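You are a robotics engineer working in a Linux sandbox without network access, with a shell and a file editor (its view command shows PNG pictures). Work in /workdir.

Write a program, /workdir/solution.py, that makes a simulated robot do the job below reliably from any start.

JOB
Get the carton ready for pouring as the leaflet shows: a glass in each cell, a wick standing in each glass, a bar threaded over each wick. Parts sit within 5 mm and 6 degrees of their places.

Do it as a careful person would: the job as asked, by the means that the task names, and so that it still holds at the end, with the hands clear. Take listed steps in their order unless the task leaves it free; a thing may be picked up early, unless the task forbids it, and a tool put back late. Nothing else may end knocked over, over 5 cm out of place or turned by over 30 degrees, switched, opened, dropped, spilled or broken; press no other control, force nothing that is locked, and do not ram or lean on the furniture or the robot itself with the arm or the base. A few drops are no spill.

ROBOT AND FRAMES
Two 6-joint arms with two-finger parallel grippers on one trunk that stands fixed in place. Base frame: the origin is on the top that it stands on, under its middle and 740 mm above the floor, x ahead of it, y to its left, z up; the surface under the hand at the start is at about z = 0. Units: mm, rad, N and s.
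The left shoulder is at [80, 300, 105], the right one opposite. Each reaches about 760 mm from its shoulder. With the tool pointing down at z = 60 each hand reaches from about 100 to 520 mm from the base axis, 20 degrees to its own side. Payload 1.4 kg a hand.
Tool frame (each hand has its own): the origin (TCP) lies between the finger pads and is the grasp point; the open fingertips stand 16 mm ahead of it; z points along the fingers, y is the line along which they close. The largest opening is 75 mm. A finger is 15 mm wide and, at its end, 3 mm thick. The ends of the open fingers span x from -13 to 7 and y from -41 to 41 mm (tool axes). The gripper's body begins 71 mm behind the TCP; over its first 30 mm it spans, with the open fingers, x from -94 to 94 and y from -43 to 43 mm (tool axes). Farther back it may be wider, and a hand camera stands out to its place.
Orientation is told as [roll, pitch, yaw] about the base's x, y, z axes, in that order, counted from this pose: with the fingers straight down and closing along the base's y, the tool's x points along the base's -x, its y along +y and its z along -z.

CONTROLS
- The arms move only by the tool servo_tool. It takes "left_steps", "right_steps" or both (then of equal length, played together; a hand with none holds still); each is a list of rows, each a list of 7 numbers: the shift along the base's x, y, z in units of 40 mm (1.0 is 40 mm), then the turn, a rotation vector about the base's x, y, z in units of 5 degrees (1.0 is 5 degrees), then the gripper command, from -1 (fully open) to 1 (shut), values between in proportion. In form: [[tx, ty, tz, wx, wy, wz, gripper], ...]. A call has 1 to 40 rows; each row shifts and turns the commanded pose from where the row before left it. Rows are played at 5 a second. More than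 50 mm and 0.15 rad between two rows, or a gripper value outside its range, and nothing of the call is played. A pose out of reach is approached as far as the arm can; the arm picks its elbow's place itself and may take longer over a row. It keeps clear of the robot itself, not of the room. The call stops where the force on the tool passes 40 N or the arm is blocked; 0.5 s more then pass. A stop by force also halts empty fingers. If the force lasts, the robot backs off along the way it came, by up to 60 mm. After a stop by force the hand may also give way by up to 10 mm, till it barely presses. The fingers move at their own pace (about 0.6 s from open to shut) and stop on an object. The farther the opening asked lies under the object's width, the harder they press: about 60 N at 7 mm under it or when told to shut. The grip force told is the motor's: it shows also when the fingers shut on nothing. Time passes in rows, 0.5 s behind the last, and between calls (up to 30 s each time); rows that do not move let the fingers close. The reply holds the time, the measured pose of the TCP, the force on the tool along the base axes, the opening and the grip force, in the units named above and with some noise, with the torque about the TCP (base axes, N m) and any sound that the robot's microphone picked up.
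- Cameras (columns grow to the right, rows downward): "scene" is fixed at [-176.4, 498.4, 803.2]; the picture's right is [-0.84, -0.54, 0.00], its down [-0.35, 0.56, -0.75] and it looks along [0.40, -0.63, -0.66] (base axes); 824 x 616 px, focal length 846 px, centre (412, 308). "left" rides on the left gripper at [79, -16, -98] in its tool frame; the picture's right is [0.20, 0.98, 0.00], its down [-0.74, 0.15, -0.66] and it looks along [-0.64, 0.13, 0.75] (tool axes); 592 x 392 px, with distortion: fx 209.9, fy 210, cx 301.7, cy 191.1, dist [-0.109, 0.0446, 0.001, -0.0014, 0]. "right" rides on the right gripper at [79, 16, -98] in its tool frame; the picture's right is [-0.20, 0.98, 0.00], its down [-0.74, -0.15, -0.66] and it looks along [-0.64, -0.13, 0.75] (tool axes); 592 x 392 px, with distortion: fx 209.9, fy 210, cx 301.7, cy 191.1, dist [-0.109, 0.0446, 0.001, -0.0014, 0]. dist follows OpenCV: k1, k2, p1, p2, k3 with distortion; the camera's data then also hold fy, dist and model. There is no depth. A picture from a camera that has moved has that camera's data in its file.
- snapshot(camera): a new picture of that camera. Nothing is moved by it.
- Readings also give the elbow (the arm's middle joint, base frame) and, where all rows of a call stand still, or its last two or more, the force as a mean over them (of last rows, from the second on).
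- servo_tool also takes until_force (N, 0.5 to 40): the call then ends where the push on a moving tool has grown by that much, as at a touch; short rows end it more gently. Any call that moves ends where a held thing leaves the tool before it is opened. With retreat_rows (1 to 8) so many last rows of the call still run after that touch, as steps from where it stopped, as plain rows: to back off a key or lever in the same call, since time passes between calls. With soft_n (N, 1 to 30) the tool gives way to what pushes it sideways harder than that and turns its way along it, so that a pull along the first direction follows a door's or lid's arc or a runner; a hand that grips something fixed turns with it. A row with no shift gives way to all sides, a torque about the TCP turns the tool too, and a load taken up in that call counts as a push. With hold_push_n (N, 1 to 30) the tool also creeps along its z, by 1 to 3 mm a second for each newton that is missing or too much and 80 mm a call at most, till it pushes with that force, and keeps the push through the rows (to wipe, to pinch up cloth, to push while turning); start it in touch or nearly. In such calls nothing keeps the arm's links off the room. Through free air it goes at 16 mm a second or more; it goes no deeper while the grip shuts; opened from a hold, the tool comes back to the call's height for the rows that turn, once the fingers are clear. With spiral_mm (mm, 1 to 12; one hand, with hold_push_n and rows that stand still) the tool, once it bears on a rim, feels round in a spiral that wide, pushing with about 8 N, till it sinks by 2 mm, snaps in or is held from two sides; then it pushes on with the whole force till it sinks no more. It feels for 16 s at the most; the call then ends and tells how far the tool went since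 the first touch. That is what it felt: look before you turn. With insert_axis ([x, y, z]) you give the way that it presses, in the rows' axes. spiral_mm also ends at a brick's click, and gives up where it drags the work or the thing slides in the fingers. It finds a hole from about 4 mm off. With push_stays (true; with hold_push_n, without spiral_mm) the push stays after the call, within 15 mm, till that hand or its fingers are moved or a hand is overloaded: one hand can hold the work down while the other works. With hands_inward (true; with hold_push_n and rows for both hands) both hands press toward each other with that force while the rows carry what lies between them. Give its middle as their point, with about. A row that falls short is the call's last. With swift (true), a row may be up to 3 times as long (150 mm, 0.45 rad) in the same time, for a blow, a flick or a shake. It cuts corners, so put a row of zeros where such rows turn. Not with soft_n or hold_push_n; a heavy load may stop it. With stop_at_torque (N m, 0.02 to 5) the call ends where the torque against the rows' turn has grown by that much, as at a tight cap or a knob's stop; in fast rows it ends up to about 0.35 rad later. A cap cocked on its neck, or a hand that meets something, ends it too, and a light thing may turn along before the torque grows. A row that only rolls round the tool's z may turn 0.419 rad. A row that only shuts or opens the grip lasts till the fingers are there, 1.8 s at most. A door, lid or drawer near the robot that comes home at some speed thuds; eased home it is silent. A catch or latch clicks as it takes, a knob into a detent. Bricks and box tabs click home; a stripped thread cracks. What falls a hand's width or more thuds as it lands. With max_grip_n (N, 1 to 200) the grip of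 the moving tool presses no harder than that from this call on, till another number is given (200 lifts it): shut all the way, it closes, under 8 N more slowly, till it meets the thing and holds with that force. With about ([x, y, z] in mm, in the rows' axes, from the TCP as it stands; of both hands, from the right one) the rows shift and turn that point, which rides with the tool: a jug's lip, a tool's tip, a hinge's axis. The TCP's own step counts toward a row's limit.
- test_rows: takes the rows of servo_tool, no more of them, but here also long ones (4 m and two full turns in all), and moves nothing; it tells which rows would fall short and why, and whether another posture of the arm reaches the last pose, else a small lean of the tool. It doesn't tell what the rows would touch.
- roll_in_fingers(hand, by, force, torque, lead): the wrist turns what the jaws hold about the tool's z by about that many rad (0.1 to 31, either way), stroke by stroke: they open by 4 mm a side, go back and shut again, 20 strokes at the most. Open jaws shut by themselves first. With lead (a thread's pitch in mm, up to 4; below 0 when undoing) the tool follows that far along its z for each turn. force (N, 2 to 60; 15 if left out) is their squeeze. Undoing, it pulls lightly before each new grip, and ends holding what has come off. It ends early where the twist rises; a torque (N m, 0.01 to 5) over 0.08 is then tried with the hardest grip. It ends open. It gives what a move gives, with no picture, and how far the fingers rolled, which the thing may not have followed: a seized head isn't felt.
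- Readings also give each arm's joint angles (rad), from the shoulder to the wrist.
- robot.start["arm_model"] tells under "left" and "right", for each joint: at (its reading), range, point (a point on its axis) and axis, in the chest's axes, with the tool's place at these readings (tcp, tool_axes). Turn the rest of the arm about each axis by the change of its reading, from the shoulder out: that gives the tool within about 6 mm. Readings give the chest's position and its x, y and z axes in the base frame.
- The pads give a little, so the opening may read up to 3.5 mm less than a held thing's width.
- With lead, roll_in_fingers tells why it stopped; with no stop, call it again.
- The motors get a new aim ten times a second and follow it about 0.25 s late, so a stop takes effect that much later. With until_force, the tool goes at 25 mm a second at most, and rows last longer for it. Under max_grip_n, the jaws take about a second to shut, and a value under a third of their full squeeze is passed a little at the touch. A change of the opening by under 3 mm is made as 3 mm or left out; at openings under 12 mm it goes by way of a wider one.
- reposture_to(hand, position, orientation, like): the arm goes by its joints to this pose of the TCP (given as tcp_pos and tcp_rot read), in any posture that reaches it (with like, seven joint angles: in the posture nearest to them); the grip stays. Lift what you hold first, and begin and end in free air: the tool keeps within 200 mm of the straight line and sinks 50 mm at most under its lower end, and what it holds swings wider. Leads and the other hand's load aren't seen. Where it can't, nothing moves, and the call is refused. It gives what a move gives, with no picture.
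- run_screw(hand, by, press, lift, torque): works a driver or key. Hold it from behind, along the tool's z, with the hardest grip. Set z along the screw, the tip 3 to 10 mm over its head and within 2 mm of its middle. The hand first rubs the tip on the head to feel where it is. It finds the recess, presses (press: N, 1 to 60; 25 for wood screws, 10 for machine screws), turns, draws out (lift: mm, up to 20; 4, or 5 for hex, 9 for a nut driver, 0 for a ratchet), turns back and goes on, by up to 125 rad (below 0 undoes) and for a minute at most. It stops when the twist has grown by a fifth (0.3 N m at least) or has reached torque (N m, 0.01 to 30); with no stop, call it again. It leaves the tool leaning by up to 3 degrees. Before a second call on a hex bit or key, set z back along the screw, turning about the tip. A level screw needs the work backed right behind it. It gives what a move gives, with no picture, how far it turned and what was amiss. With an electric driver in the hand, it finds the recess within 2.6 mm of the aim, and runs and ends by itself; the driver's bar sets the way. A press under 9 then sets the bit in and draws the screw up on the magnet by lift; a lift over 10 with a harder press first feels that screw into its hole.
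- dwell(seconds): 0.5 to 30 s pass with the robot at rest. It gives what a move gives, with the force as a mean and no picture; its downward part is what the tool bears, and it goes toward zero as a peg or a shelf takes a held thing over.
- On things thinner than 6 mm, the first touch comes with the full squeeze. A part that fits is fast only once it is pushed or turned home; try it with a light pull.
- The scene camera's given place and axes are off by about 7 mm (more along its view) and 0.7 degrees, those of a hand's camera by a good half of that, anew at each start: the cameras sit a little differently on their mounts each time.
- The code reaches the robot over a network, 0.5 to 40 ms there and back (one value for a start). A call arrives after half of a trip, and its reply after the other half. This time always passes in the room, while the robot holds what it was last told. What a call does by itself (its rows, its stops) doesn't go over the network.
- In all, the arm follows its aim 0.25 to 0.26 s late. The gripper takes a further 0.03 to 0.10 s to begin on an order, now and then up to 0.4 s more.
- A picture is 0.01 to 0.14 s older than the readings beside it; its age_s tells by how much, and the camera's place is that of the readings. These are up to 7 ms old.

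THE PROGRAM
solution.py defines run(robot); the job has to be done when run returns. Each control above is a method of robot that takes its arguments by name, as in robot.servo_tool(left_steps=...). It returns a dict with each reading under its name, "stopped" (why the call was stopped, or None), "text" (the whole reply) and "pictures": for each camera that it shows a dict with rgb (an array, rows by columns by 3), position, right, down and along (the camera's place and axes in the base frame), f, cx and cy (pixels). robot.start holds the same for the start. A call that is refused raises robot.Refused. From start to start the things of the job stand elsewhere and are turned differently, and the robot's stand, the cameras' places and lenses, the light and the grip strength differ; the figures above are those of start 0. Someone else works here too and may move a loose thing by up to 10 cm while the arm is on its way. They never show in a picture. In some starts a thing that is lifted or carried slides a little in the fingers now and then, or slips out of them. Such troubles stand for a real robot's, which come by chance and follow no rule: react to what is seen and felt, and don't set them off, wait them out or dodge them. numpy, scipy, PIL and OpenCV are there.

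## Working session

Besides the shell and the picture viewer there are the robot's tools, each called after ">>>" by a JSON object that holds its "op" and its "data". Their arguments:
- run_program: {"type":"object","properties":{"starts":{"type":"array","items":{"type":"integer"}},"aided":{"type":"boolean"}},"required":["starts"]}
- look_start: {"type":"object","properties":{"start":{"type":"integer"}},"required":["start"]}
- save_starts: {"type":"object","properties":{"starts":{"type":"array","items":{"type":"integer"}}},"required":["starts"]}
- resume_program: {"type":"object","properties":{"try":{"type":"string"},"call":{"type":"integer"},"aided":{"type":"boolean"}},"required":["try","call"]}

Start 0 reads:
clock: 0.0
left_tcp_pos: [398.1, 295.8, 115.2]
left_tcp_rot: [-0.008, 0.007, 0.005]
left_contact_force: [0.4, 0.0, 0.5]
left_wrist_torque: [-0.02, 0.03, 0.04]
left_finger_gap: 75.0
left_grip_force: 0.0
left_joint angles: [0.007, 0.436, 0.0, 1.33, 1.381, 1.562, 0.012]
left_elbow: [192.2, 299.0, 343.8]
right_tcp_pos: [257.2, -477.6, 122.0]
right_tcp_rot: [-0.001, 0.014, -0.014]
right_contact_force: [0.0, 0.4, 0.4]
right_wrist_torque: [0.0, -0.03, -0.01]
right_finger_gap: 75.0
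right_grip_force: 0.1
right_joint angles: [-0.632, 0.115, 0.0, 1.717, 1.319, 1.58, -0.616]
right_elbow: [101.0, -330.0, 366.9]
chest position: [0.1, 0.1, 104.9]
chest axes: [[1.0, 0.0, 0.0], [0.0, 1.0, 0.0], [0.0, 0.0, 1.0]]
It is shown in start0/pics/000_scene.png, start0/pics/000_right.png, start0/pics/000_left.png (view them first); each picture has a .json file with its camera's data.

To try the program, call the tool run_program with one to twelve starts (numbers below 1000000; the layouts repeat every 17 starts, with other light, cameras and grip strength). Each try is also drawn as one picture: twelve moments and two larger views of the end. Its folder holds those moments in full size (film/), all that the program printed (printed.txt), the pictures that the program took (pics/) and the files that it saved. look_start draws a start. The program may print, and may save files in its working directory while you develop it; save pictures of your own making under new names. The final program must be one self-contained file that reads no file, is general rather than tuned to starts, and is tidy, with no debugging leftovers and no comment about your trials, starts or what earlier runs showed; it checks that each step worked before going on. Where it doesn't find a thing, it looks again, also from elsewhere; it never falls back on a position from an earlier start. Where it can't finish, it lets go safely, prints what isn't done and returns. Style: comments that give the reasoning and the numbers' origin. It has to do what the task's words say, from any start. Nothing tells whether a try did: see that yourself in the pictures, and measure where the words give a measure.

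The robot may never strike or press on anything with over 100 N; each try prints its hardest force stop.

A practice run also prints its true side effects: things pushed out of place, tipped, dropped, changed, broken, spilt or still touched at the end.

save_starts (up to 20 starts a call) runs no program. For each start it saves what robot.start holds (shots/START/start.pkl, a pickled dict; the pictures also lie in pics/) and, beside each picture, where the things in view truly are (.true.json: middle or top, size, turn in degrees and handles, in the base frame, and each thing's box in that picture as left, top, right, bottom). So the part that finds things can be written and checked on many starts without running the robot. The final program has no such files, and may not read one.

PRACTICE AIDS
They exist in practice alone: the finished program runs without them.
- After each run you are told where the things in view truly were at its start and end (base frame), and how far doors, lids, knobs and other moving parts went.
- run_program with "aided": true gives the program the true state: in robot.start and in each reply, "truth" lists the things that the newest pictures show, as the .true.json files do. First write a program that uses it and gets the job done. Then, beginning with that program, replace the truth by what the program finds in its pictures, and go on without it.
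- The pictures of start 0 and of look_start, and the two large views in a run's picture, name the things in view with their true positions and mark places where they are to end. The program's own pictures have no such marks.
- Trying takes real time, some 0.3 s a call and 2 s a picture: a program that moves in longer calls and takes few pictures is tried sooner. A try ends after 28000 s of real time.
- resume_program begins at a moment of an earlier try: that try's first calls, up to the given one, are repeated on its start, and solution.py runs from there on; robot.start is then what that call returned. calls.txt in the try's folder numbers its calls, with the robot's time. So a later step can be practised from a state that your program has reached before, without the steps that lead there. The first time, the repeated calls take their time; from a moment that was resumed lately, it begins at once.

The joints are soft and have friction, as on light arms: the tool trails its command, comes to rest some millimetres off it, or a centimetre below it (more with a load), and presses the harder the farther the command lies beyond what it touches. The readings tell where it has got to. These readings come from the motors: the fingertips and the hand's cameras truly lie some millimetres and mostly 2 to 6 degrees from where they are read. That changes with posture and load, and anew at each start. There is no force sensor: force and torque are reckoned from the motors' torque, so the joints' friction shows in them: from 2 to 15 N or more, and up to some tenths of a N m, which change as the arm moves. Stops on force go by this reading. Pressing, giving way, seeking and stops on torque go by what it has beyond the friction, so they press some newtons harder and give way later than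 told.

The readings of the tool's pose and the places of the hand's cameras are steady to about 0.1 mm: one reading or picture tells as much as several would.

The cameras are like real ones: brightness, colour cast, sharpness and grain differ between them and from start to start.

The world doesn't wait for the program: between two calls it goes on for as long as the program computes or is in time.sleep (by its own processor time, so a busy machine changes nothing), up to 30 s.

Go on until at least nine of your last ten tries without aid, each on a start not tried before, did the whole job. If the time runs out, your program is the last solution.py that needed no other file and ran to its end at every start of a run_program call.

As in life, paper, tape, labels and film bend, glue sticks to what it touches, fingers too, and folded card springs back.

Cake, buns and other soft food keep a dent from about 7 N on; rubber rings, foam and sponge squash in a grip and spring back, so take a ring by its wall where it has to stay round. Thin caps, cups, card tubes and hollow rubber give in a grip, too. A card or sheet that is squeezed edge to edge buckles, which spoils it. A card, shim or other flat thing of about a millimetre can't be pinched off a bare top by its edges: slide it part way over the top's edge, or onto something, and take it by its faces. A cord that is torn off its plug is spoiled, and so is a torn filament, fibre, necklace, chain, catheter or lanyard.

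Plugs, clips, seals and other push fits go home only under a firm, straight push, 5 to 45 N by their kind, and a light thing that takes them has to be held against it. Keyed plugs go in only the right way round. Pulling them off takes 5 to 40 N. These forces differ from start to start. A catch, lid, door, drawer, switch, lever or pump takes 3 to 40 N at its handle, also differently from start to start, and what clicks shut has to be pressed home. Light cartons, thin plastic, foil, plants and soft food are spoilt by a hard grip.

```bash
cd /workdir; ls -laR . | head -50; nproc; free -g; python3 -V; for f in start0/pics/*.json; do echo $f; cat $f; echo; done
```

```text
.:
total 16
drwxr-xr-x  4 agent agent 4096 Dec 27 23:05 .
drwxr-xr-x 22 root  root  4096 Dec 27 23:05 ..
drwxr-xr-x  2 agent agent 4096 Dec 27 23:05 pics
drwxr-xr-x  3 agent agent 4096 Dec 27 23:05 start0

./pics:
total 8
drwxr-xr-x 2 agent agent 4096 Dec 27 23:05 .
drwxr-xr-x 4 agent agent 4096 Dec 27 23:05 ..

./start0:
total 12
drwxr-xr-x 3 agent agent 4096 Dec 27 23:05 .
drwxr-xr-x 4 agent agent 4096 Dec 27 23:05 ..
drwxr-xr-x 2 agent agent 4096 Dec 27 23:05 pics

./start0/pics:
total 1180
drwxr-xr-x 2 agent agent   4096 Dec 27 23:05 .
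drwxr-xr-x 3 agent agent   4096 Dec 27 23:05 ..
-rw-r--r-- 1 agent agent    273 Jan  1  1970 000_left.json
-rw-r--r-- 1 agent agent 254674 Jan  1  1970 000_left.png
-rw-r--r-- 1 agent agent    274 Jan  1  1970 000_right.json
-rw-r--r-- 1 agent agent 273993 Jan  1  1970 000_right.png
-rw-r--r-- 1 agent agent    194 Jan  1  1970 000_scene.json
-rw-r--r-- 1 agent agent 652873 Jan  1  1970 000_scene.png
2
               total        used        free      shared  buff/cache   available
Mem:               3           0           3           0           0           3
Swap:              0           0           0
Python 3.13.15
start0/pics/000_left.json
{"position": [320.8, 279.4, 214.0], "right": [-0.2098, 0.9778, -0.0076], "down": [0.7421, 0.1642, 0.6499], "along": [0.6366, 0.1307, -0.7601], "f": 209.9, "cx": 301.7, "cy": 191.1, "fy": 210.0, "dist": [-0.109, 0.0446, 0.001, -0.0014, 0], "model": "radial", "age_s": 0.112}
start0/pics/000_right.json
{"position": [180.5, -460.6, 220.9], "right": [0.2153, 0.9765, -0.0041], "down": [0.746, -0.1617, 0.6461], "along": [0.6303, -0.1422, -0.7633], "f": 209.9, "cx": 301.7, "cy": 191.1, "fy": 210.0, "dist": [-0.109, 0.0446, 0.001, -0.0014, 0], "model": "radial", "age_s": 0.121}
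start0/pics/000_scene.json
{"position": [-176.4, 498.4, 803.2], "right": [-0.8441, -0.5362, 0.0], "down": [-0.3547, 0.5583, -0.75], "along": [0.4022, -0.633, -0.6615], "f": 846.2, "cx": 412.0, "cy": 308.0, "age_s": 0.133}
```

View /workdir/start0/pics/000_scene.png

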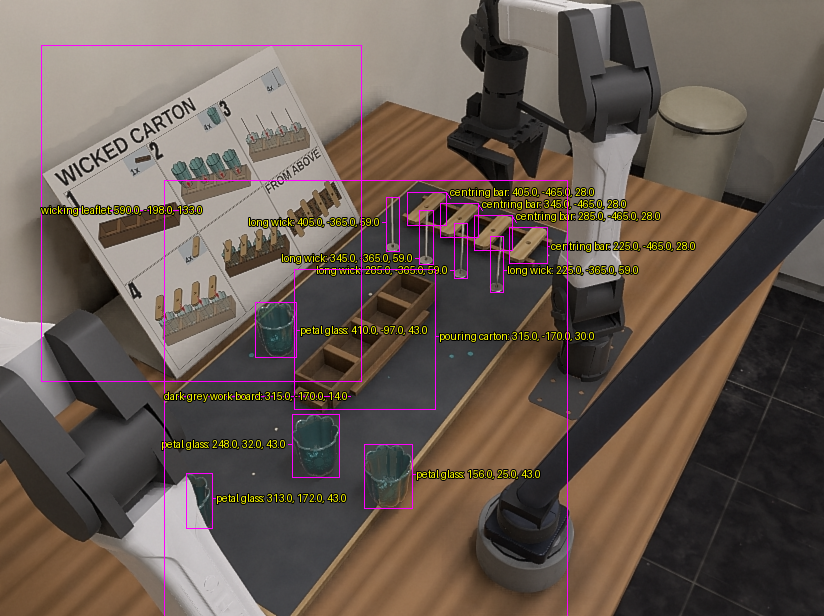

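View /workdir/start0/pics/000_left.png

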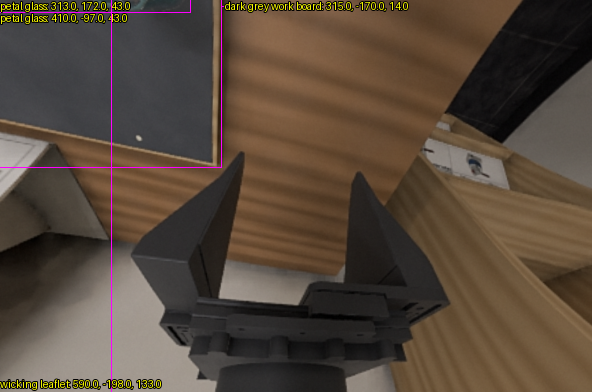

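View /workdir/start0/pics/000_right.png

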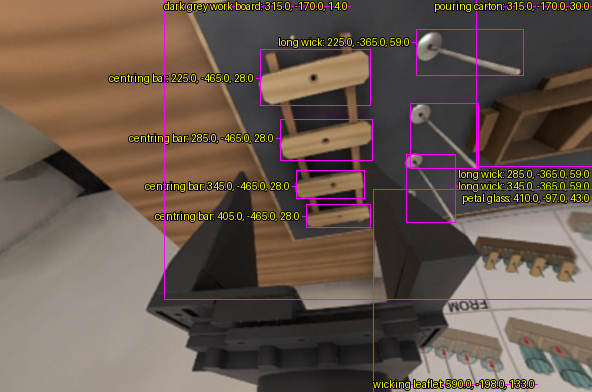

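>>> {"op": "save_starts", "data": {"starts": [0,1,2,3,4,5,6,7,8,9,10,11,12,13,14,15,16]}}

```text
shots/0: start.pkl, pics/000_scene.true.json, pics/000_right.true.json, pics/000_left.true.json
shots/1: start.pkl, pics/000_scene.true.json, pics/000_right.true.json, pics/000_left.true.json
shots/2: start.pkl, pics/000_scene.true.json, pics/000_right.true.json, pics/000_left.true.json
shots/3: start.pkl, pics/000_scene.true.json, pics/000_right.true.json, pics/000_left.true.json
shots/4: start.pkl, pics/000_scene.true.json, pics/000_right.true.json, pics/000_left.true.json
shots/5: start.pkl, pics/000_scene.true.json, pics/000_right.true.json, pics/000_left.true.json
shots/6: start.pkl, pics/000_scene.true.json, pics/000_right.true.json, pics/000_left.true.json
shots/7: start.pkl, pics/000_scene.true.json, pics/000_right.true.json, pics/000_left.true.json
shots/8: start.pkl, pics/000_scene.true.json, pics/000_right.true.json, pics/000_left.true.json
shots/9: start.pkl, pics/000_scene.true.json, pics/000_right.true.json, pics/000_left.true.json
shots/10: start.pkl, pics/000_scene.true.json, pics/000_right.true.json, pics/000_left.true.json
shots/11: start.pkl, pics/000_scene.true.json, pics/000_right.true.json, pics/000_left.true.json
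shots/12: start.pkl, pics/000_scene.true.json, pics/000_right.true.json, pics/000_left.true.json
shots/13: start.pkl, pics/000_scene.true.json, pics/000_right.true.json, pics/000_left.true.json
shots/14: start.pkl, pics/000_scene.true.json, pics/000_right.true.json, pics/000_left.true.json
shots/15: start.pkl, pics/000_scene.true.json, pics/000_right.true.json, pics/000_left.true.json
shots/16: start.pkl, pics/000_scene.true.json, pics/000_right.true.json, pics/000_left.true.json
```

```bash
cd /workdir; ls -R shots/0; cat shots/0/pics/000_scene.true.json; echo; python3 -c "
import pickle
s=pickle.load(open('shots/0/start.pkl','rb'))
for k,v in s.items():
    if k=='pictures':
        for c,p in v.items(): print(c,{a:(b if a!='rgb' else b.shape) for a,b in p.items()})
    else: print(k,v)
"; pip list 2>/dev/null
```

```text
shots/0:
pics
start.pkl

shots/0/pics:
000_left.json
000_left.png
000_left.true.json
000_right.json
000_right.png
000_right.true.json
000_scene.json
000_scene.png
000_scene.true.json
{"time_s": 0.0, "things": [{"name": "petal glass", "centre": [248.0, 32.0, 43.0], "size": [52.0, 49.0, 60.0], "yaw": -2.0, "tilt": 0, "foot_top_z": [13.0, 73.0], "box": [292, 414, 339, 477]}, {"name": "long wick", "centre": [225.0, -365.0, 59.0], "size": [20.0, 20.0, 92.0], "yaw": -90.0, "tilt": 0, "foot_top_z": [13.0, 105.0], "box": [490, 236, 503, 292]}, {"name": "centring bar", "centre": [225.0, -465.0, 28.0], "size": [90.0, 24.0, 6.0], "yaw": -90.0, "tilt": 0, "foot_top_z": [25.0, 31.0], "box": [509, 227, 547, 263]}, {"name": "petal glass", "centre": [156.0, 25.0, 43.0], "size": [52.0, 49.0, 60.0], "yaw": 49.0, "tilt": 0, "foot_top_z": [13.0, 73.0], "box": [364, 444, 412, 508]}, {"name": "long wick", "centre": [285.0, -365.0, 59.0], "size": [20.0, 20.0, 92.0], "yaw":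 -90.0, "tilt": 0, "foot_top_z": [13.0, 105.0], "box": [454, 223, 467, 278]}, {"name": "centring bar", "centre": [285.0, -465.0, 28.0], "size": [90.0, 24.0, 6.0], "yaw": -90.0, "tilt": 0, "foot_top_z": [25.0, 31.0], "box": [474, 215, 512, 250]}, {"name": "petal glass", "centre": [313.0, 172.0, 43.0], "size": [52.0, 49.0, 60.0], "yaw": 80.0, "tilt": 0, "foot_top_z": [13.0, 73.0], "box": [186, 473, 212, 528]}, {"name": "long wick", "centre": [345.0, -365.0, 59.0], "size": [20.0, 20.0, 92.0], "yaw": -90.0, "tilt": 0, "foot_top_z": [13.0, 105.0], "box": [419, 210, 433, 264]}, {"name": "centring bar", "centre": [345.0, -465.0, 28.0], "size": [90.0, 24.0, 6.0], "yaw": -90.0, "tilt": 0, "foot_top_z": [25.0, 31.0], "box": [440, 203, 478, 237]}, {"name": "petal glass", "centre": [410.0, -97.0, 43.0], "size": [52.0, 49.0, 60.0], "yaw": -88.0, "tilt": 0, "foot_top_z": [13.0, 73.0], "box": [255, 302, 296, 357]}, {"name": "long wick", "centre": [405.0, -365.0, 59.0], "size": [20.0, 20.0, 92.0], "yaw": -90.0, "tilt": 0, "foot_top_z": [13.0, 105.0], "box": [386, 197, 399, 251]}, {"name": "centring bar", "centre": [405.0, -465.0, 28.0], "size": [90.0, 24.0, 6.0], "yaw": -90.0, "tilt": 0, "foot_top_z": [25.0, 31.0], "box": [407, 192, 446, 225]}, {"name": "pouring carton", "centre": [315.0, -170.0, 30.0], "size": [245.0, 59.0, 33.0], "yaw": -90.0, "tilt": 0, "foot_top_z": [13.0, 46.0], "box": [294, 269, 435, 409]}, {"name": "dark grey work board", "centre": [315.0, -170.0, 14.0], "size": [760.0, 320.0, 27.0], "yaw": -90.0, "tilt": 0, "foot_top_z": [0.0, 27.0], "box": [164, 180, 567, 616]}, {"name": "wicking leaflet", "centre": [590.0, -198.0, 133.0], "size": [420.0, 193.0, 265.0], "yaw": -90.0, "tilt": 0, "foot_top_z": [0.0, 265.0], "box": [41, 45, 361, 381]}]}
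stopped None
text clock: 0.0
left_tcp_pos: [398.1, 295.8, 115.2]
left_tcp_rot: [-0.008, 0.007, 0.005]
left_contact_force: [0.4, 0.0, 0.5]
left_wrist_torque: [-0.02, 0.03, 0.04]
left_finger_gap: 75.0
left_grip_force: 0.0
left_joint angles: [0.007, 0.436, 0.0, 1.33, 1.381, 1.562, 0.012]
left_elbow: [192.2, 299.0, 343.8]
right_tcp_pos: [257.2, -477.6, 122.0]
right_tcp_rot: [-0.001, 0.014, -0.014]
right_contact_force: [0.0, 0.4, 0.4]
right_wrist_torque: [0.0, -0.03, -0.01]
right_finger_gap: 75.0
right_grip_force: 0.1
right_joint angles: [-0.632, 0.115, 0.0, 1.717, 1.319, 1.58, -0.616]
right_elbow: [101.0, -330.0, 366.9]
chest position: [0.1, 0.1, 104.9]
chest axes: [[1.0, 0.0, 0.0], [0.0, 1.0, 0.0], [0.0, 0.0, 1.0]]
clock 0.0
left_tcp_pos [398.1, 295.8, 115.2]
left_tcp_rot [-0.008, 0.007, 0.005]
left_contact_force [0.4, 0.0, 0.5]
left_wrist_torque [-0.02, 0.03, 0.04]
left_finger_gap 75.0
left_grip_force 0.0
left_joint angles [0.007, 0.436, 0.0, 1.33, 1.381, 1.562, 0.012]
left_elbow [192.2, 299.0, 343.8]
right_tcp_pos [257.2, -477.6, 122.0]
right_tcp_rot [-0.001, 0.014, -0.014]
right_contact_force [0.0, 0.4, 0.4]
right_wrist_torque [0.0, -0.03, -0.01]
right_finger_gap 75.0
right_grip_force 0.1
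right_joint angles [-0.632, 0.115, 0.0, 1.717, 1.319, 1.58, -0.616]
right_elbow [101.0, -330.0, 366.9]
chest position [0.1, 0.1, 104.9]
chest axes [[1.0, 0.0, 0.0], [0.0, 1.0, 0.0], [0.0, 0.0, 1.0]]
scene {'position': array([-176.4,  498.4,  803.2]), 'right': array([-0.8441, -0.5362,  0.    ]), 'down': array([-0.3547,  0.5583, -0.75  ]), 'along': array([ 0.4022, -0.633 , -0.6615]), 'f': 846.2, 'cx': 412.0, 'cy': 308.0, 'age_s': 0.133, 'rgb': (616, 824, 3)}
right {'position': array([ 180.5, -460.6,  220.9]), 'right': array([ 0.2153,  0.9765, -0.0041]), 'down': array([ 0.746 , -0.1617,  0.6461]), 'along': array([ 0.6303, -0.1422, -0.7633]), 'f': 209.9, 'cx': 301.7, 'cy': 191.1, 'fy': 210.0, 'dist': array([-0.109 ,  0.0446,  0.001 , -0.0014,  0.    ]), 'model': 'radial', 'age_s': 0.121, 'rgb': (392, 592, 3)}
left {'position': array([320.8, 279.4, 214. ]), 'right': array([-0.2098,  0.9778, -0.0076]), 'down': array([0.7421, 0.1642, 0.6499]), 'along': array([ 0.6366,  0.1307, -0.7601]), 'f': 209.9, 'cx': 301.7, 'cy': 191.1, 'fy': 210.0, 'dist': array([-0.109 ,  0.0446,  0.001 , -0.0014,  0.    ]), 'model': 'radial', 'age_s': 0.112, 'rgb': (392, 592, 3)}
arm_model {'left': {'at': [0.00646, 0.4372, 0.0, 1.32994, 1.38125, 1.56155, 0.01187], 'range': [[-2.58309, 3.01942], [-1.53589, 2.05949], [0.0, 0.0], [0.03491, 3.05433], [-1.53589, 1.53589], [0.03491, 3.10669], [-2.05949, 2.05949]], 'point': [[60.0, 300.0, -40.9], [80.0, 299.8, 0.0], [80.0, 299.8, 0.0], [191.8, 299.1, 239.2], [443.8, 297.5, 250.3], [482.8, 297.2, 176.0], [443.0, 297.2, 141.0]], 'axis': [[0.0, 0.0, -1.0], [0.0065, 1.0, 0.0], [0.0, 0.0, 0.0], [0.0065, 1.0, 0.0], [0.0065, 1.0, 0.0], [1.0, -0.0065, -0.0067], [0.0067, 0.0093, 0.9999]], 'slides': [False, False, False, False, False, False, False], 'tcp': [398.1, 295.7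, 10.3], 'tool_axes': [[-1.0, -0.0053, 0.0068], [-0.0054, 0.9999, -0.0092], [-0.0067, -0.0093, -0.9999]]}, 'right': {'at': [-0.63146, 0.11554, 0.0, 1.71758, 1.31929, 1.58005, -0.61697], 'range': [[-2.58309, 3.01942], [-1.53589, 2.05949], [0.0, 0.0], [0.03491, 3.05433], [-1.53589, 1.53589], [0.03491, 3.10669], [-2.05949, 2.05949]], 'point': [[60.0, -300.0, -40.9], [76.2, -311.8, 0.0], [76.2, -311.8, 0.0], [100.7, -329.7, 262.3], [304.2, -478.6, 256.7], [335.5, -501.5, 182.3], [303.1, -478.2, 147.4]], 'axis': [[0.0, 0.0, 1.0], [0.5904, 0.8071, 0.0], [0.0, 0.0, 0.0], [0.5904, 0.8071, 0.0], [0.5904, 0.8071, 0.0], [-0.8071, 0.5903, 0.0107], [-0.0142, -0.0012, -0.9999]], 'slides': [False, False, False, False, False, False, False], 'tcp': [257.2, -477.7, 17.0], 'tool_axes': [[-0.9998, 0.0145, 0.0142], [0.0145, 0.9999, -0.0014], [-0.0142, -0.0012, -0.9999]]}}
```

View /workdir/shots/0/pics/000_scene.png

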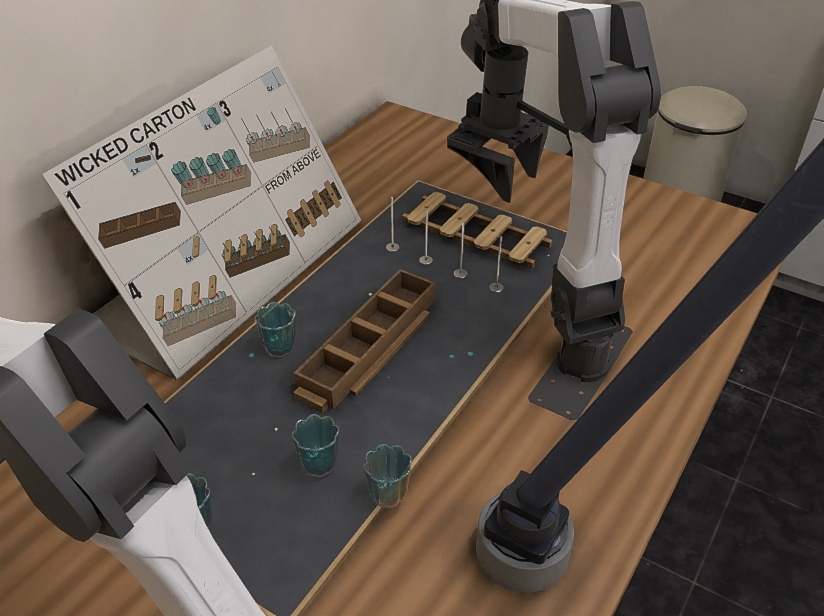

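```bash
cd /workdir; python3 -c "
import json,pickle
for s in range(17):
    st=pickle.load(open(f'shots/{s}/start.pkl','rb'))
    print('== ',s, st['left_tcp_pos'],st['right_tcp_pos'],st['chest position'],st['pictures']['scene']['position'],st['pictures']['scene']['f'], st['pictures']['left']['f'])
    th={}
    for c in ['scene','left','right']:
        for t in json.load(open(f'shots/{s}/pics/000_{c}.true.json'))['things']:
            th[(t['name'],tuple(t['centre']))]=t
    d={}
    for (n,c),t in sorted(th.items()):
        d.setdefault(n,[]).append(t)
    for n,l in d.items():
        print('  ',n,l[0]['size'],l[0]['foot_top_z'],' '.join('(%d,%d,%d)'%(t['centre'][0],t['centre'][1],t['yaw']) for t in l))
"
python3 -c "
from PIL import Image
for k in range(3):
    im=Image.new('RGB',(824*2,616*3))
    for i in range(6):
        s=1+k*6+i
        if s>16: break
        im.paste(Image.open(f'shots/{s}/pics/000_scene.png'),((i%2)*824,(i//2)*616))
    im.save(f'pics/m{k}.png')
im=Image.open('shots/0/pics/000_scene.png').crop((30,30,380,390)).resize((1400,1440),Image.LANCZOS); im.save('pics/leaf.png')
"
```

```text
==  0 [398.1, 295.8, 115.2] [257.2, -477.6, 122.0] [0.1, 0.1, 104.9] [-176.4  498.4  803.2] 846.2 209.9
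   centring bar [90.0, 24.0, 6.0] [25.0, 31.0] (225,-465,-90) (285,-465,-90) (345,-465,-90) (405,-465,-90)
   dark grey work board [760.0, 320.0, 27.0] [0.0, 27.0] (315,-170,-90)
   long wick [20.0, 20.0, 92.0] [13.0, 105.0] (225,-365,-90) (285,-365,-90) (345,-365,-90) (405,-365,-90)
   petal glass [52.0, 49.0, 60.0] [13.0, 73.0] (156,25,49) (248,32,-2) (313,172,80) (410,-97,-88)
   pouring carton [245.0, 59.0, 33.0] [13.0, 46.0] (315,-170,-90)
   wicking leaflet [420.0, 193.0, 265.0] [0.0, 265.0] (590,-198,-90)
==  1 [397.7, 294.5, 114.2] [398.1, -294.7, 121.8] [0.1, -0.1, 105.1] [-477.2  650.2  913.1] 846.2 209.9
   centring bar [90.0, 24.0, 6.0] [25.0, 31.0] (275,-415,-90) (335,-415,-90) (395,-415,-90) (455,-415,-90)
   dark grey work board [760.0, 320.0, 27.0] [0.0, 27.0] (365,-120,-90)
   long wick [20.0, 20.0, 92.0] [13.0, 105.0] (275,-315,-90) (335,-315,-90) (395,-315,-90) (455,-315,-90)
   petal glass [52.0, 49.0, 60.0] [13.0, 73.0] (219,134,166) (278,-164,-120) (389,207,160) (494,-183,-73)
   pouring carton [245.0, 59.0, 33.0] [13.0, 46.0] (365,-120,-90)
   wicking leaflet [420.0, 193.0, 265.0] [0.0, 265.0] (640,-129,-91)
==  2 [397.8, 294.4, 114.5] [258.1, -476.6, 122.9] [0.2, -0.1, 105.0] [-68.9 289.3 968.2] 776.5 209.9
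   centring bar [90.0, 24.0, 6.0] [25.0, 31.0] (275,-515,-90) (335,-515,-90) (395,-515,-90) (455,-515,-90)
   dark grey work board [760.0, 320.0, 27.0] [0.0, 27.0] (365,-220,-90)
   long wick [20.0, 20.0, 92.0] [13.0, 105.0] (275,-415,-90) (335,-415,-90) (395,-415,-90) (455,-415,-90)
   petal glass [52.0, 49.0, 60.0] [13.0, 73.0] (263,-29,-115) (307,159,-54) (402,127,-130) (463,-79,75)
   pouring carton [245.0, 59.0, 33.0] [13.0, 46.0] (365,-220,-90)
==  3 [394.9, 294.6, 117.6] [258.1, -475.7, 123.4] [0.1, 0.2, 105.2] [-130.1  358.2  895.2] 784.3 209.9
   centring bar [90.0, 24.0, 6.0] [25.0, 31.0] (275,-515,-90) (335,-515,-90) (395,-515,-90) (455,-515,-90)
   dark grey work board [760.0, 320.0, 27.0] [0.0, 27.0] (365,-220,-90)
   long wick [20.0, 20.0, 92.0] [13.0, 105.0] (275,-415,-90) (335,-415,-90) (395,-415,-90) (455,-415,-90)
   petal glass [52.0, 49.0, 60.0] [-17.0, 59.0] (258,211,172) (266,-89,87) (364,-10,-58) (496,122,104)
   pouring carton [245.0, 59.0, 33.0] [13.0, 46.0] (365,-220,-90)
==  4 [397.8, 294.2, 115.2] [233.3, -498.7, 122.2] [-0.2, 0.0, 104.9] [-354.5  463.9  652.5] 846.2 209.9
   centring bar [90.0, 24.0, 6.0] [25.0, 31.0] (225,-465,-90) (285,-465,-90) (345,-465,-90) (405,-465,-90)
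   dark grey work board [760.0, 320.0, 27.0] [0.0, 27.0] (315,-170,-90)
   long wick [20.0, 20.0, 92.0] [13.0, 105.0] (225,-365,-90) (285,-365,-90) (345,-365,-90) (405,-365,-90)
   petal glass [52.0, 49.0, 60.0] [13.0, 73.0] (195,-89,178) (285,36,-14) (330,141,62) (396,-157,-164)
   pouring carton [245.0, 59.0, 33.0] [13.0, 46.0] (315,-170,-90)
==  5 [398.4, 295.0, 111.9] [239.5, -493.3, 122.3] [-0.0, -0.0, 105.1] [-260.8  461.5  673.6] 846.2 209.9
   centring bar [90.0, 24.0, 6.0] [25.0, 31.0] (275,-465,-90) (335,-465,-90) (395,-465,-90) (455,-465,-90)
   dark grey work board [760.0, 320.0, 27.0] [0.0, 27.0] (365,-170,-90)
   long wick [20.0, 20.0, 92.0] [13.0, 105.0] (275,-365,-90) (335,-365,-90) (395,-365,-90) (455,-365,-90)
   petal glass [52.0, 49.0, 60.0] [13.0, 73.0] (279,-1,-43) (285,-127,138) (407,89,-145) (499,-13,-91)
   pouring carton [245.0, 59.0, 33.0] [13.0, 46.0] (365,-170,-90)
==  6 [398.0, 294.6, 114.6] [258.0, -477.4, 122.5] [0.1, -0.1, 105.1] [  5.1 371.1 958.2] 700.5 209.9
   centring bar [90.0, 24.0, 6.0] [25.0, 31.0] (275,-465,-90) (335,-465,-90) (395,-465,-90) (455,-465,-90)
   dark grey work board [760.0, 320.0, 27.0] [0.0, 27.0] (365,-170,-90)
   long wick [20.0, 20.0, 92.0] [13.0, 105.0] (275,-365,-90) (335,-365,-90) (395,-365,-90) (455,-365,-90)
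   petal glass [52.0, 49.0, 60.0] [13.0, 73.0] (222,173,135) (306,14,128) (483,148,-166) (494,-210,99)
   pouring carton [245.0, 59.0, 33.0] [13.0, 46.0] (365,-170,-90)
==  7 [397.6, 294.5, 114.9] [398.4, -294.4, 122.2] [0.1, -0.1, 104.9] [-820.  1196.5 1515.9] 846.2 209.9
   centring bar [90.0, 24.0, 6.0] [25.0, 31.0] (275,-415,-90) (335,-415,-90) (395,-415,-90) (455,-415,-90)
   dark grey work board [760.0, 320.0, 27.0] [0.0, 27.0] (365,-120,-90)
   long wick [20.0, 20.0, 92.0] [13.0, 105.0] (275,-315,-90) (335,-315,-90) (395,-315,-90) (455,-315,-90)
   petal glass [52.0, 49.0, 60.0] [13.0, 73.0] (286,70,62) (326,209,-61) (440,-164,161) (506,190,-15)
   pouring carton [245.0, 59.0, 33.0] [13.0, 46.0] (365,-120,-90)
   wicking leaflet [420.0, 193.0, 265.0] [0.0, 265.0] (642,-101,-90)
==  8 [397.4, 294.5, 115.4] [220.4, -507.0, 122.3] [0.1, 0.1, 105.1] [-172.3  274.7  969.7] 826.0 209.9
   centring bar [90.0, 24.0, 6.0] [25.0, 31.0] (225,-515,-90) (285,-515,-90) (345,-515,-90) (405,-515,-90)
   dark grey work board [760.0, 320.0, 27.0] [0.0, 27.0] (315,-220,-90)
   long wick [20.0, 20.0, 92.0] [13.0, 105.0] (225,-415,-90) (285,-415,-90) (345,-415,-90) (405,-415,-90)
   petal glass [52.0, 49.0, 60.0] [13.0, 73.0] (173,37,74) (229,-46,9) (384,144,-75) (396,-243,126)
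   pouring carton [245.0, 59.0, 33.0] [13.0, 46.0] (315,-220,-90)
==  9 [395.6, 295.0, 117.6] [397.7, -294.1, 122.6] [-0.0, -0.0, 105.1] [ 86.6 450.8 916.2] 837.4 209.9
   centring bar [90.0, 24.0, 6.0] [25.0, 31.0] (275,-365,-90) (335,-365,-90) (395,-365,-90) (455,-365,-90)
   dark grey work board [760.0, 320.0, 27.0] [0.0, 27.0] (365,-70,-90)
   long wick [20.0, 20.0, 92.0] [13.0, 105.0] (275,-265,-90) (335,-265,-90) (395,-265,-90) (455,-265,-90)
   petal glass [52.0, 49.0, 60.0] [13.0, 73.0] (235,-149,-85) (331,175,-126) (403,277,-98) (447,125,172)
   pouring carton [245.0, 59.0, 33.0] [13.0, 46.0] (365,-70,-90)
   wicking leaflet [420.0, 193.0, 265.0] [0.0, 265.0] (635,-70,-90)
==  10 [397.8, 294.2, 114.4] [250.0, -484.5, 121.7] [-0.0, -0.2, 105.0] [-383.3  784.9  868. ] 846.2 209.9
   centring bar [90.0, 24.0, 6.0] [25.0, 31.0] (275,-515,-90) (335,-515,-90) (395,-515,-90) (455,-515,-90)
   dark grey work board [760.0, 320.0, 27.0] [0.0, 27.0] (365,-220,-90)
   long wick [20.0, 20.0, 92.0] [13.0, 105.0] (275,-415,-90) (335,-415,-90) (395,-415,-90) (455,-415,-90)
   petal glass [52.0, 49.0, 60.0] [13.0, 73.0] (220,51,109) (264,-38,47) (491,-43,-74) (500,121,125)
   pouring carton [245.0, 59.0, 33.0] [13.0, 46.0] (365,-220,-90)
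==  11 [397.0, 294.9, 111.4] [193.2, -524.0, 122.2] [0.1, 0.1, 105.0] [-123.1  320.2  930.9] 798.5 209.9
   centring bar [90.0, 24.0, 6.0] [25.0, 31.0] (225,-515,-90) (285,-515,-90) (345,-515,-90) (405,-515,-90)
   dark grey work board [760.0, 320.0, 27.0] [0.0, 27.0] (315,-220,-90)
   long wick [20.0, 20.0, 92.0] [13.0, 105.0] (225,-415,-90) (285,-415,-90) (345,-415,-90) (405,-415,-90)
   petal glass [52.0, 49.0, 60.0] [13.0, 73.0] (160,45,-34) (189,-94,32) (395,-328,-142) (535,40,-93)
   pouring carton [245.0, 59.0, 33.0] [13.0, 46.0] (315,-220,-90)
==  12 [397.8, 294.0, 121.6] [398.2, -295.3, 122.0] [0.0, 0.1, 105.0] [-173.6  474.7  773.1] 846.2 209.9
   centring bar [90.0, 24.0, 6.0] [25.0, 31.0] (275,-415,-90) (335,-415,-90) (395,-415,-90) (455,-415,-90)
   dark grey work board [760.0, 320.0, 27.0] [0.0, 27.0] (365,-120,-90)
   long wick [20.0, 20.0, 92.0] [13.0, 105.0] (275,-315,-90) (335,-315,-90) (395,-315,-90) (455,-315,-90)
   petal glass [52.0, 49.0, 60.0] [13.0, 73.0] (226,187,150) (266,-92,178) (444,-164,33) (503,184,-166)
   pouring carton [245.0, 59.0, 33.0] [13.0, 46.0] (365,-120,-90)
   wicking leaflet [420.0, 193.0, 265.0] [0.0, 265.0] (638,-129,-90)
==  13 [397.2, 294.6, 114.7] [398.3, -295.3, 122.1] [0.1, 0.0, 105.1] [ -576.3 -1126.3  1201.3] 846.2 209.9
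   centring bar [90.0, 24.0, 6.0] [25.0, 31.0] (275,-415,-90) (335,-415,-90) (395,-415,-90) (455,-415,-90)
   dark grey work board [760.0, 320.0, 27.0] [0.0, 27.0] (365,-120,-90)
   long wick [20.0, 20.0, 92.0] [13.0, 105.0] (275,-315,-90) (335,-315,-90) (395,-315,-90) (455,-315,-90)
   petal glass [52.0, 49.0, 60.0] [-12.0, 55.0] (152,5,150) (249,-79,163) (449,180,-109) (466,17,151)
   pouring carton [245.0, 59.0, 33.0] [13.0, 46.0] (365,-120,-90)
   wicking leaflet [420.0, 193.0, 265.0] [0.0, 265.0] (640,-138,-89)
==  14 [397.1, 294.6, 114.4] [242.5, -491.3, 122.0] [-0.0, -0.0, 105.0] [-150.1  515.   777. ] 846.2 209.9
   centring bar [90.0, 24.0, 6.0] [25.0, 31.0] (225,-515,-90) (285,-515,-90) (345,-515,-90) (405,-515,-90)
   dark grey work board [760.0, 320.0, 27.0] [0.0, 27.0] (315,-220,-90)
   long wick [20.0, 20.0, 92.0] [13.0, 105.0] (225,-415,-90) (285,-415,-90) (345,-415,-90) (405,-415,-90)
   petal glass [52.0, 49.0, 60.0] [13.0, 73.0] (198,-114,-67) (201,35,103) (339,228,-6) (399,-27,101)
   pouring carton [245.0, 59.0, 33.0] [13.0, 46.0] (315,-220,-90)
   wicking leaflet [420.0, 193.0, 265.0] [0.0, 265.0] (585,-220,-90)
==  15 [398.0, 294.1, 114.1] [397.9, -294.4, 122.0] [0.1, -0.0, 105.0] [-402.6  909.5 1361.5] 846.2 209.9
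   centring bar [90.0, 24.0, 6.0] [25.0, 31.0] (275,-415,-90) (335,-415,-90) (395,-415,-90) (455,-415,-90)
   dark grey work board [760.0, 320.0, 27.0] [0.0, 27.0] (365,-120,-90)
   long wick [20.0, 20.0, 92.0] [13.0, 105.0] (275,-315,-90) (335,-315,-90) (395,-315,-90) (455,-315,-90)
   petal glass [52.0, 49.0, 60.0] [13.0, 73.0] (209,-190,16) (339,198,-64) (477,-47,170) (505,232,49)
   pouring carton [245.0, 59.0, 33.0] [13.0, 46.0] (365,-120,-90)
   wicking leaflet [420.0, 193.0, 265.0] [0.0, 265.0] (635,-120,-90)
==  16 [397.4, 294.5, 114.6] [398.0, -294.6, 122.0] [0.1, 0.2, 105.0] [-174.1  767.1 1036.8] 846.2 209.9
   centring bar [90.0, 24.0, 6.0] [25.0, 31.0] (275,-415,-90) (335,-415,-90) (395,-415,-90) (455,-415,-90)
   dark grey work board [760.0, 320.0, 27.0] [0.0, 27.0] (365,-120,-90)
   long wick [20.0, 20.0, 92.0] [13.0, 105.0] (275,-315,-90) (335,-315,-90) (395,-315,-90) (455,-315,-90)
   petal glass [52.0, 49.0, 60.0] [-17.0, 59.0] (133,18,-90) (284,40,-130) (373,229,62) (471,-168,-106)
   pouring carton [245.0, 59.0, 33.0] [13.0, 46.0] (365,-120,-90)
   wicking leaflet [420.0, 193.0, 265.0] [0.0, 265.0] (635,-120,-90)
```

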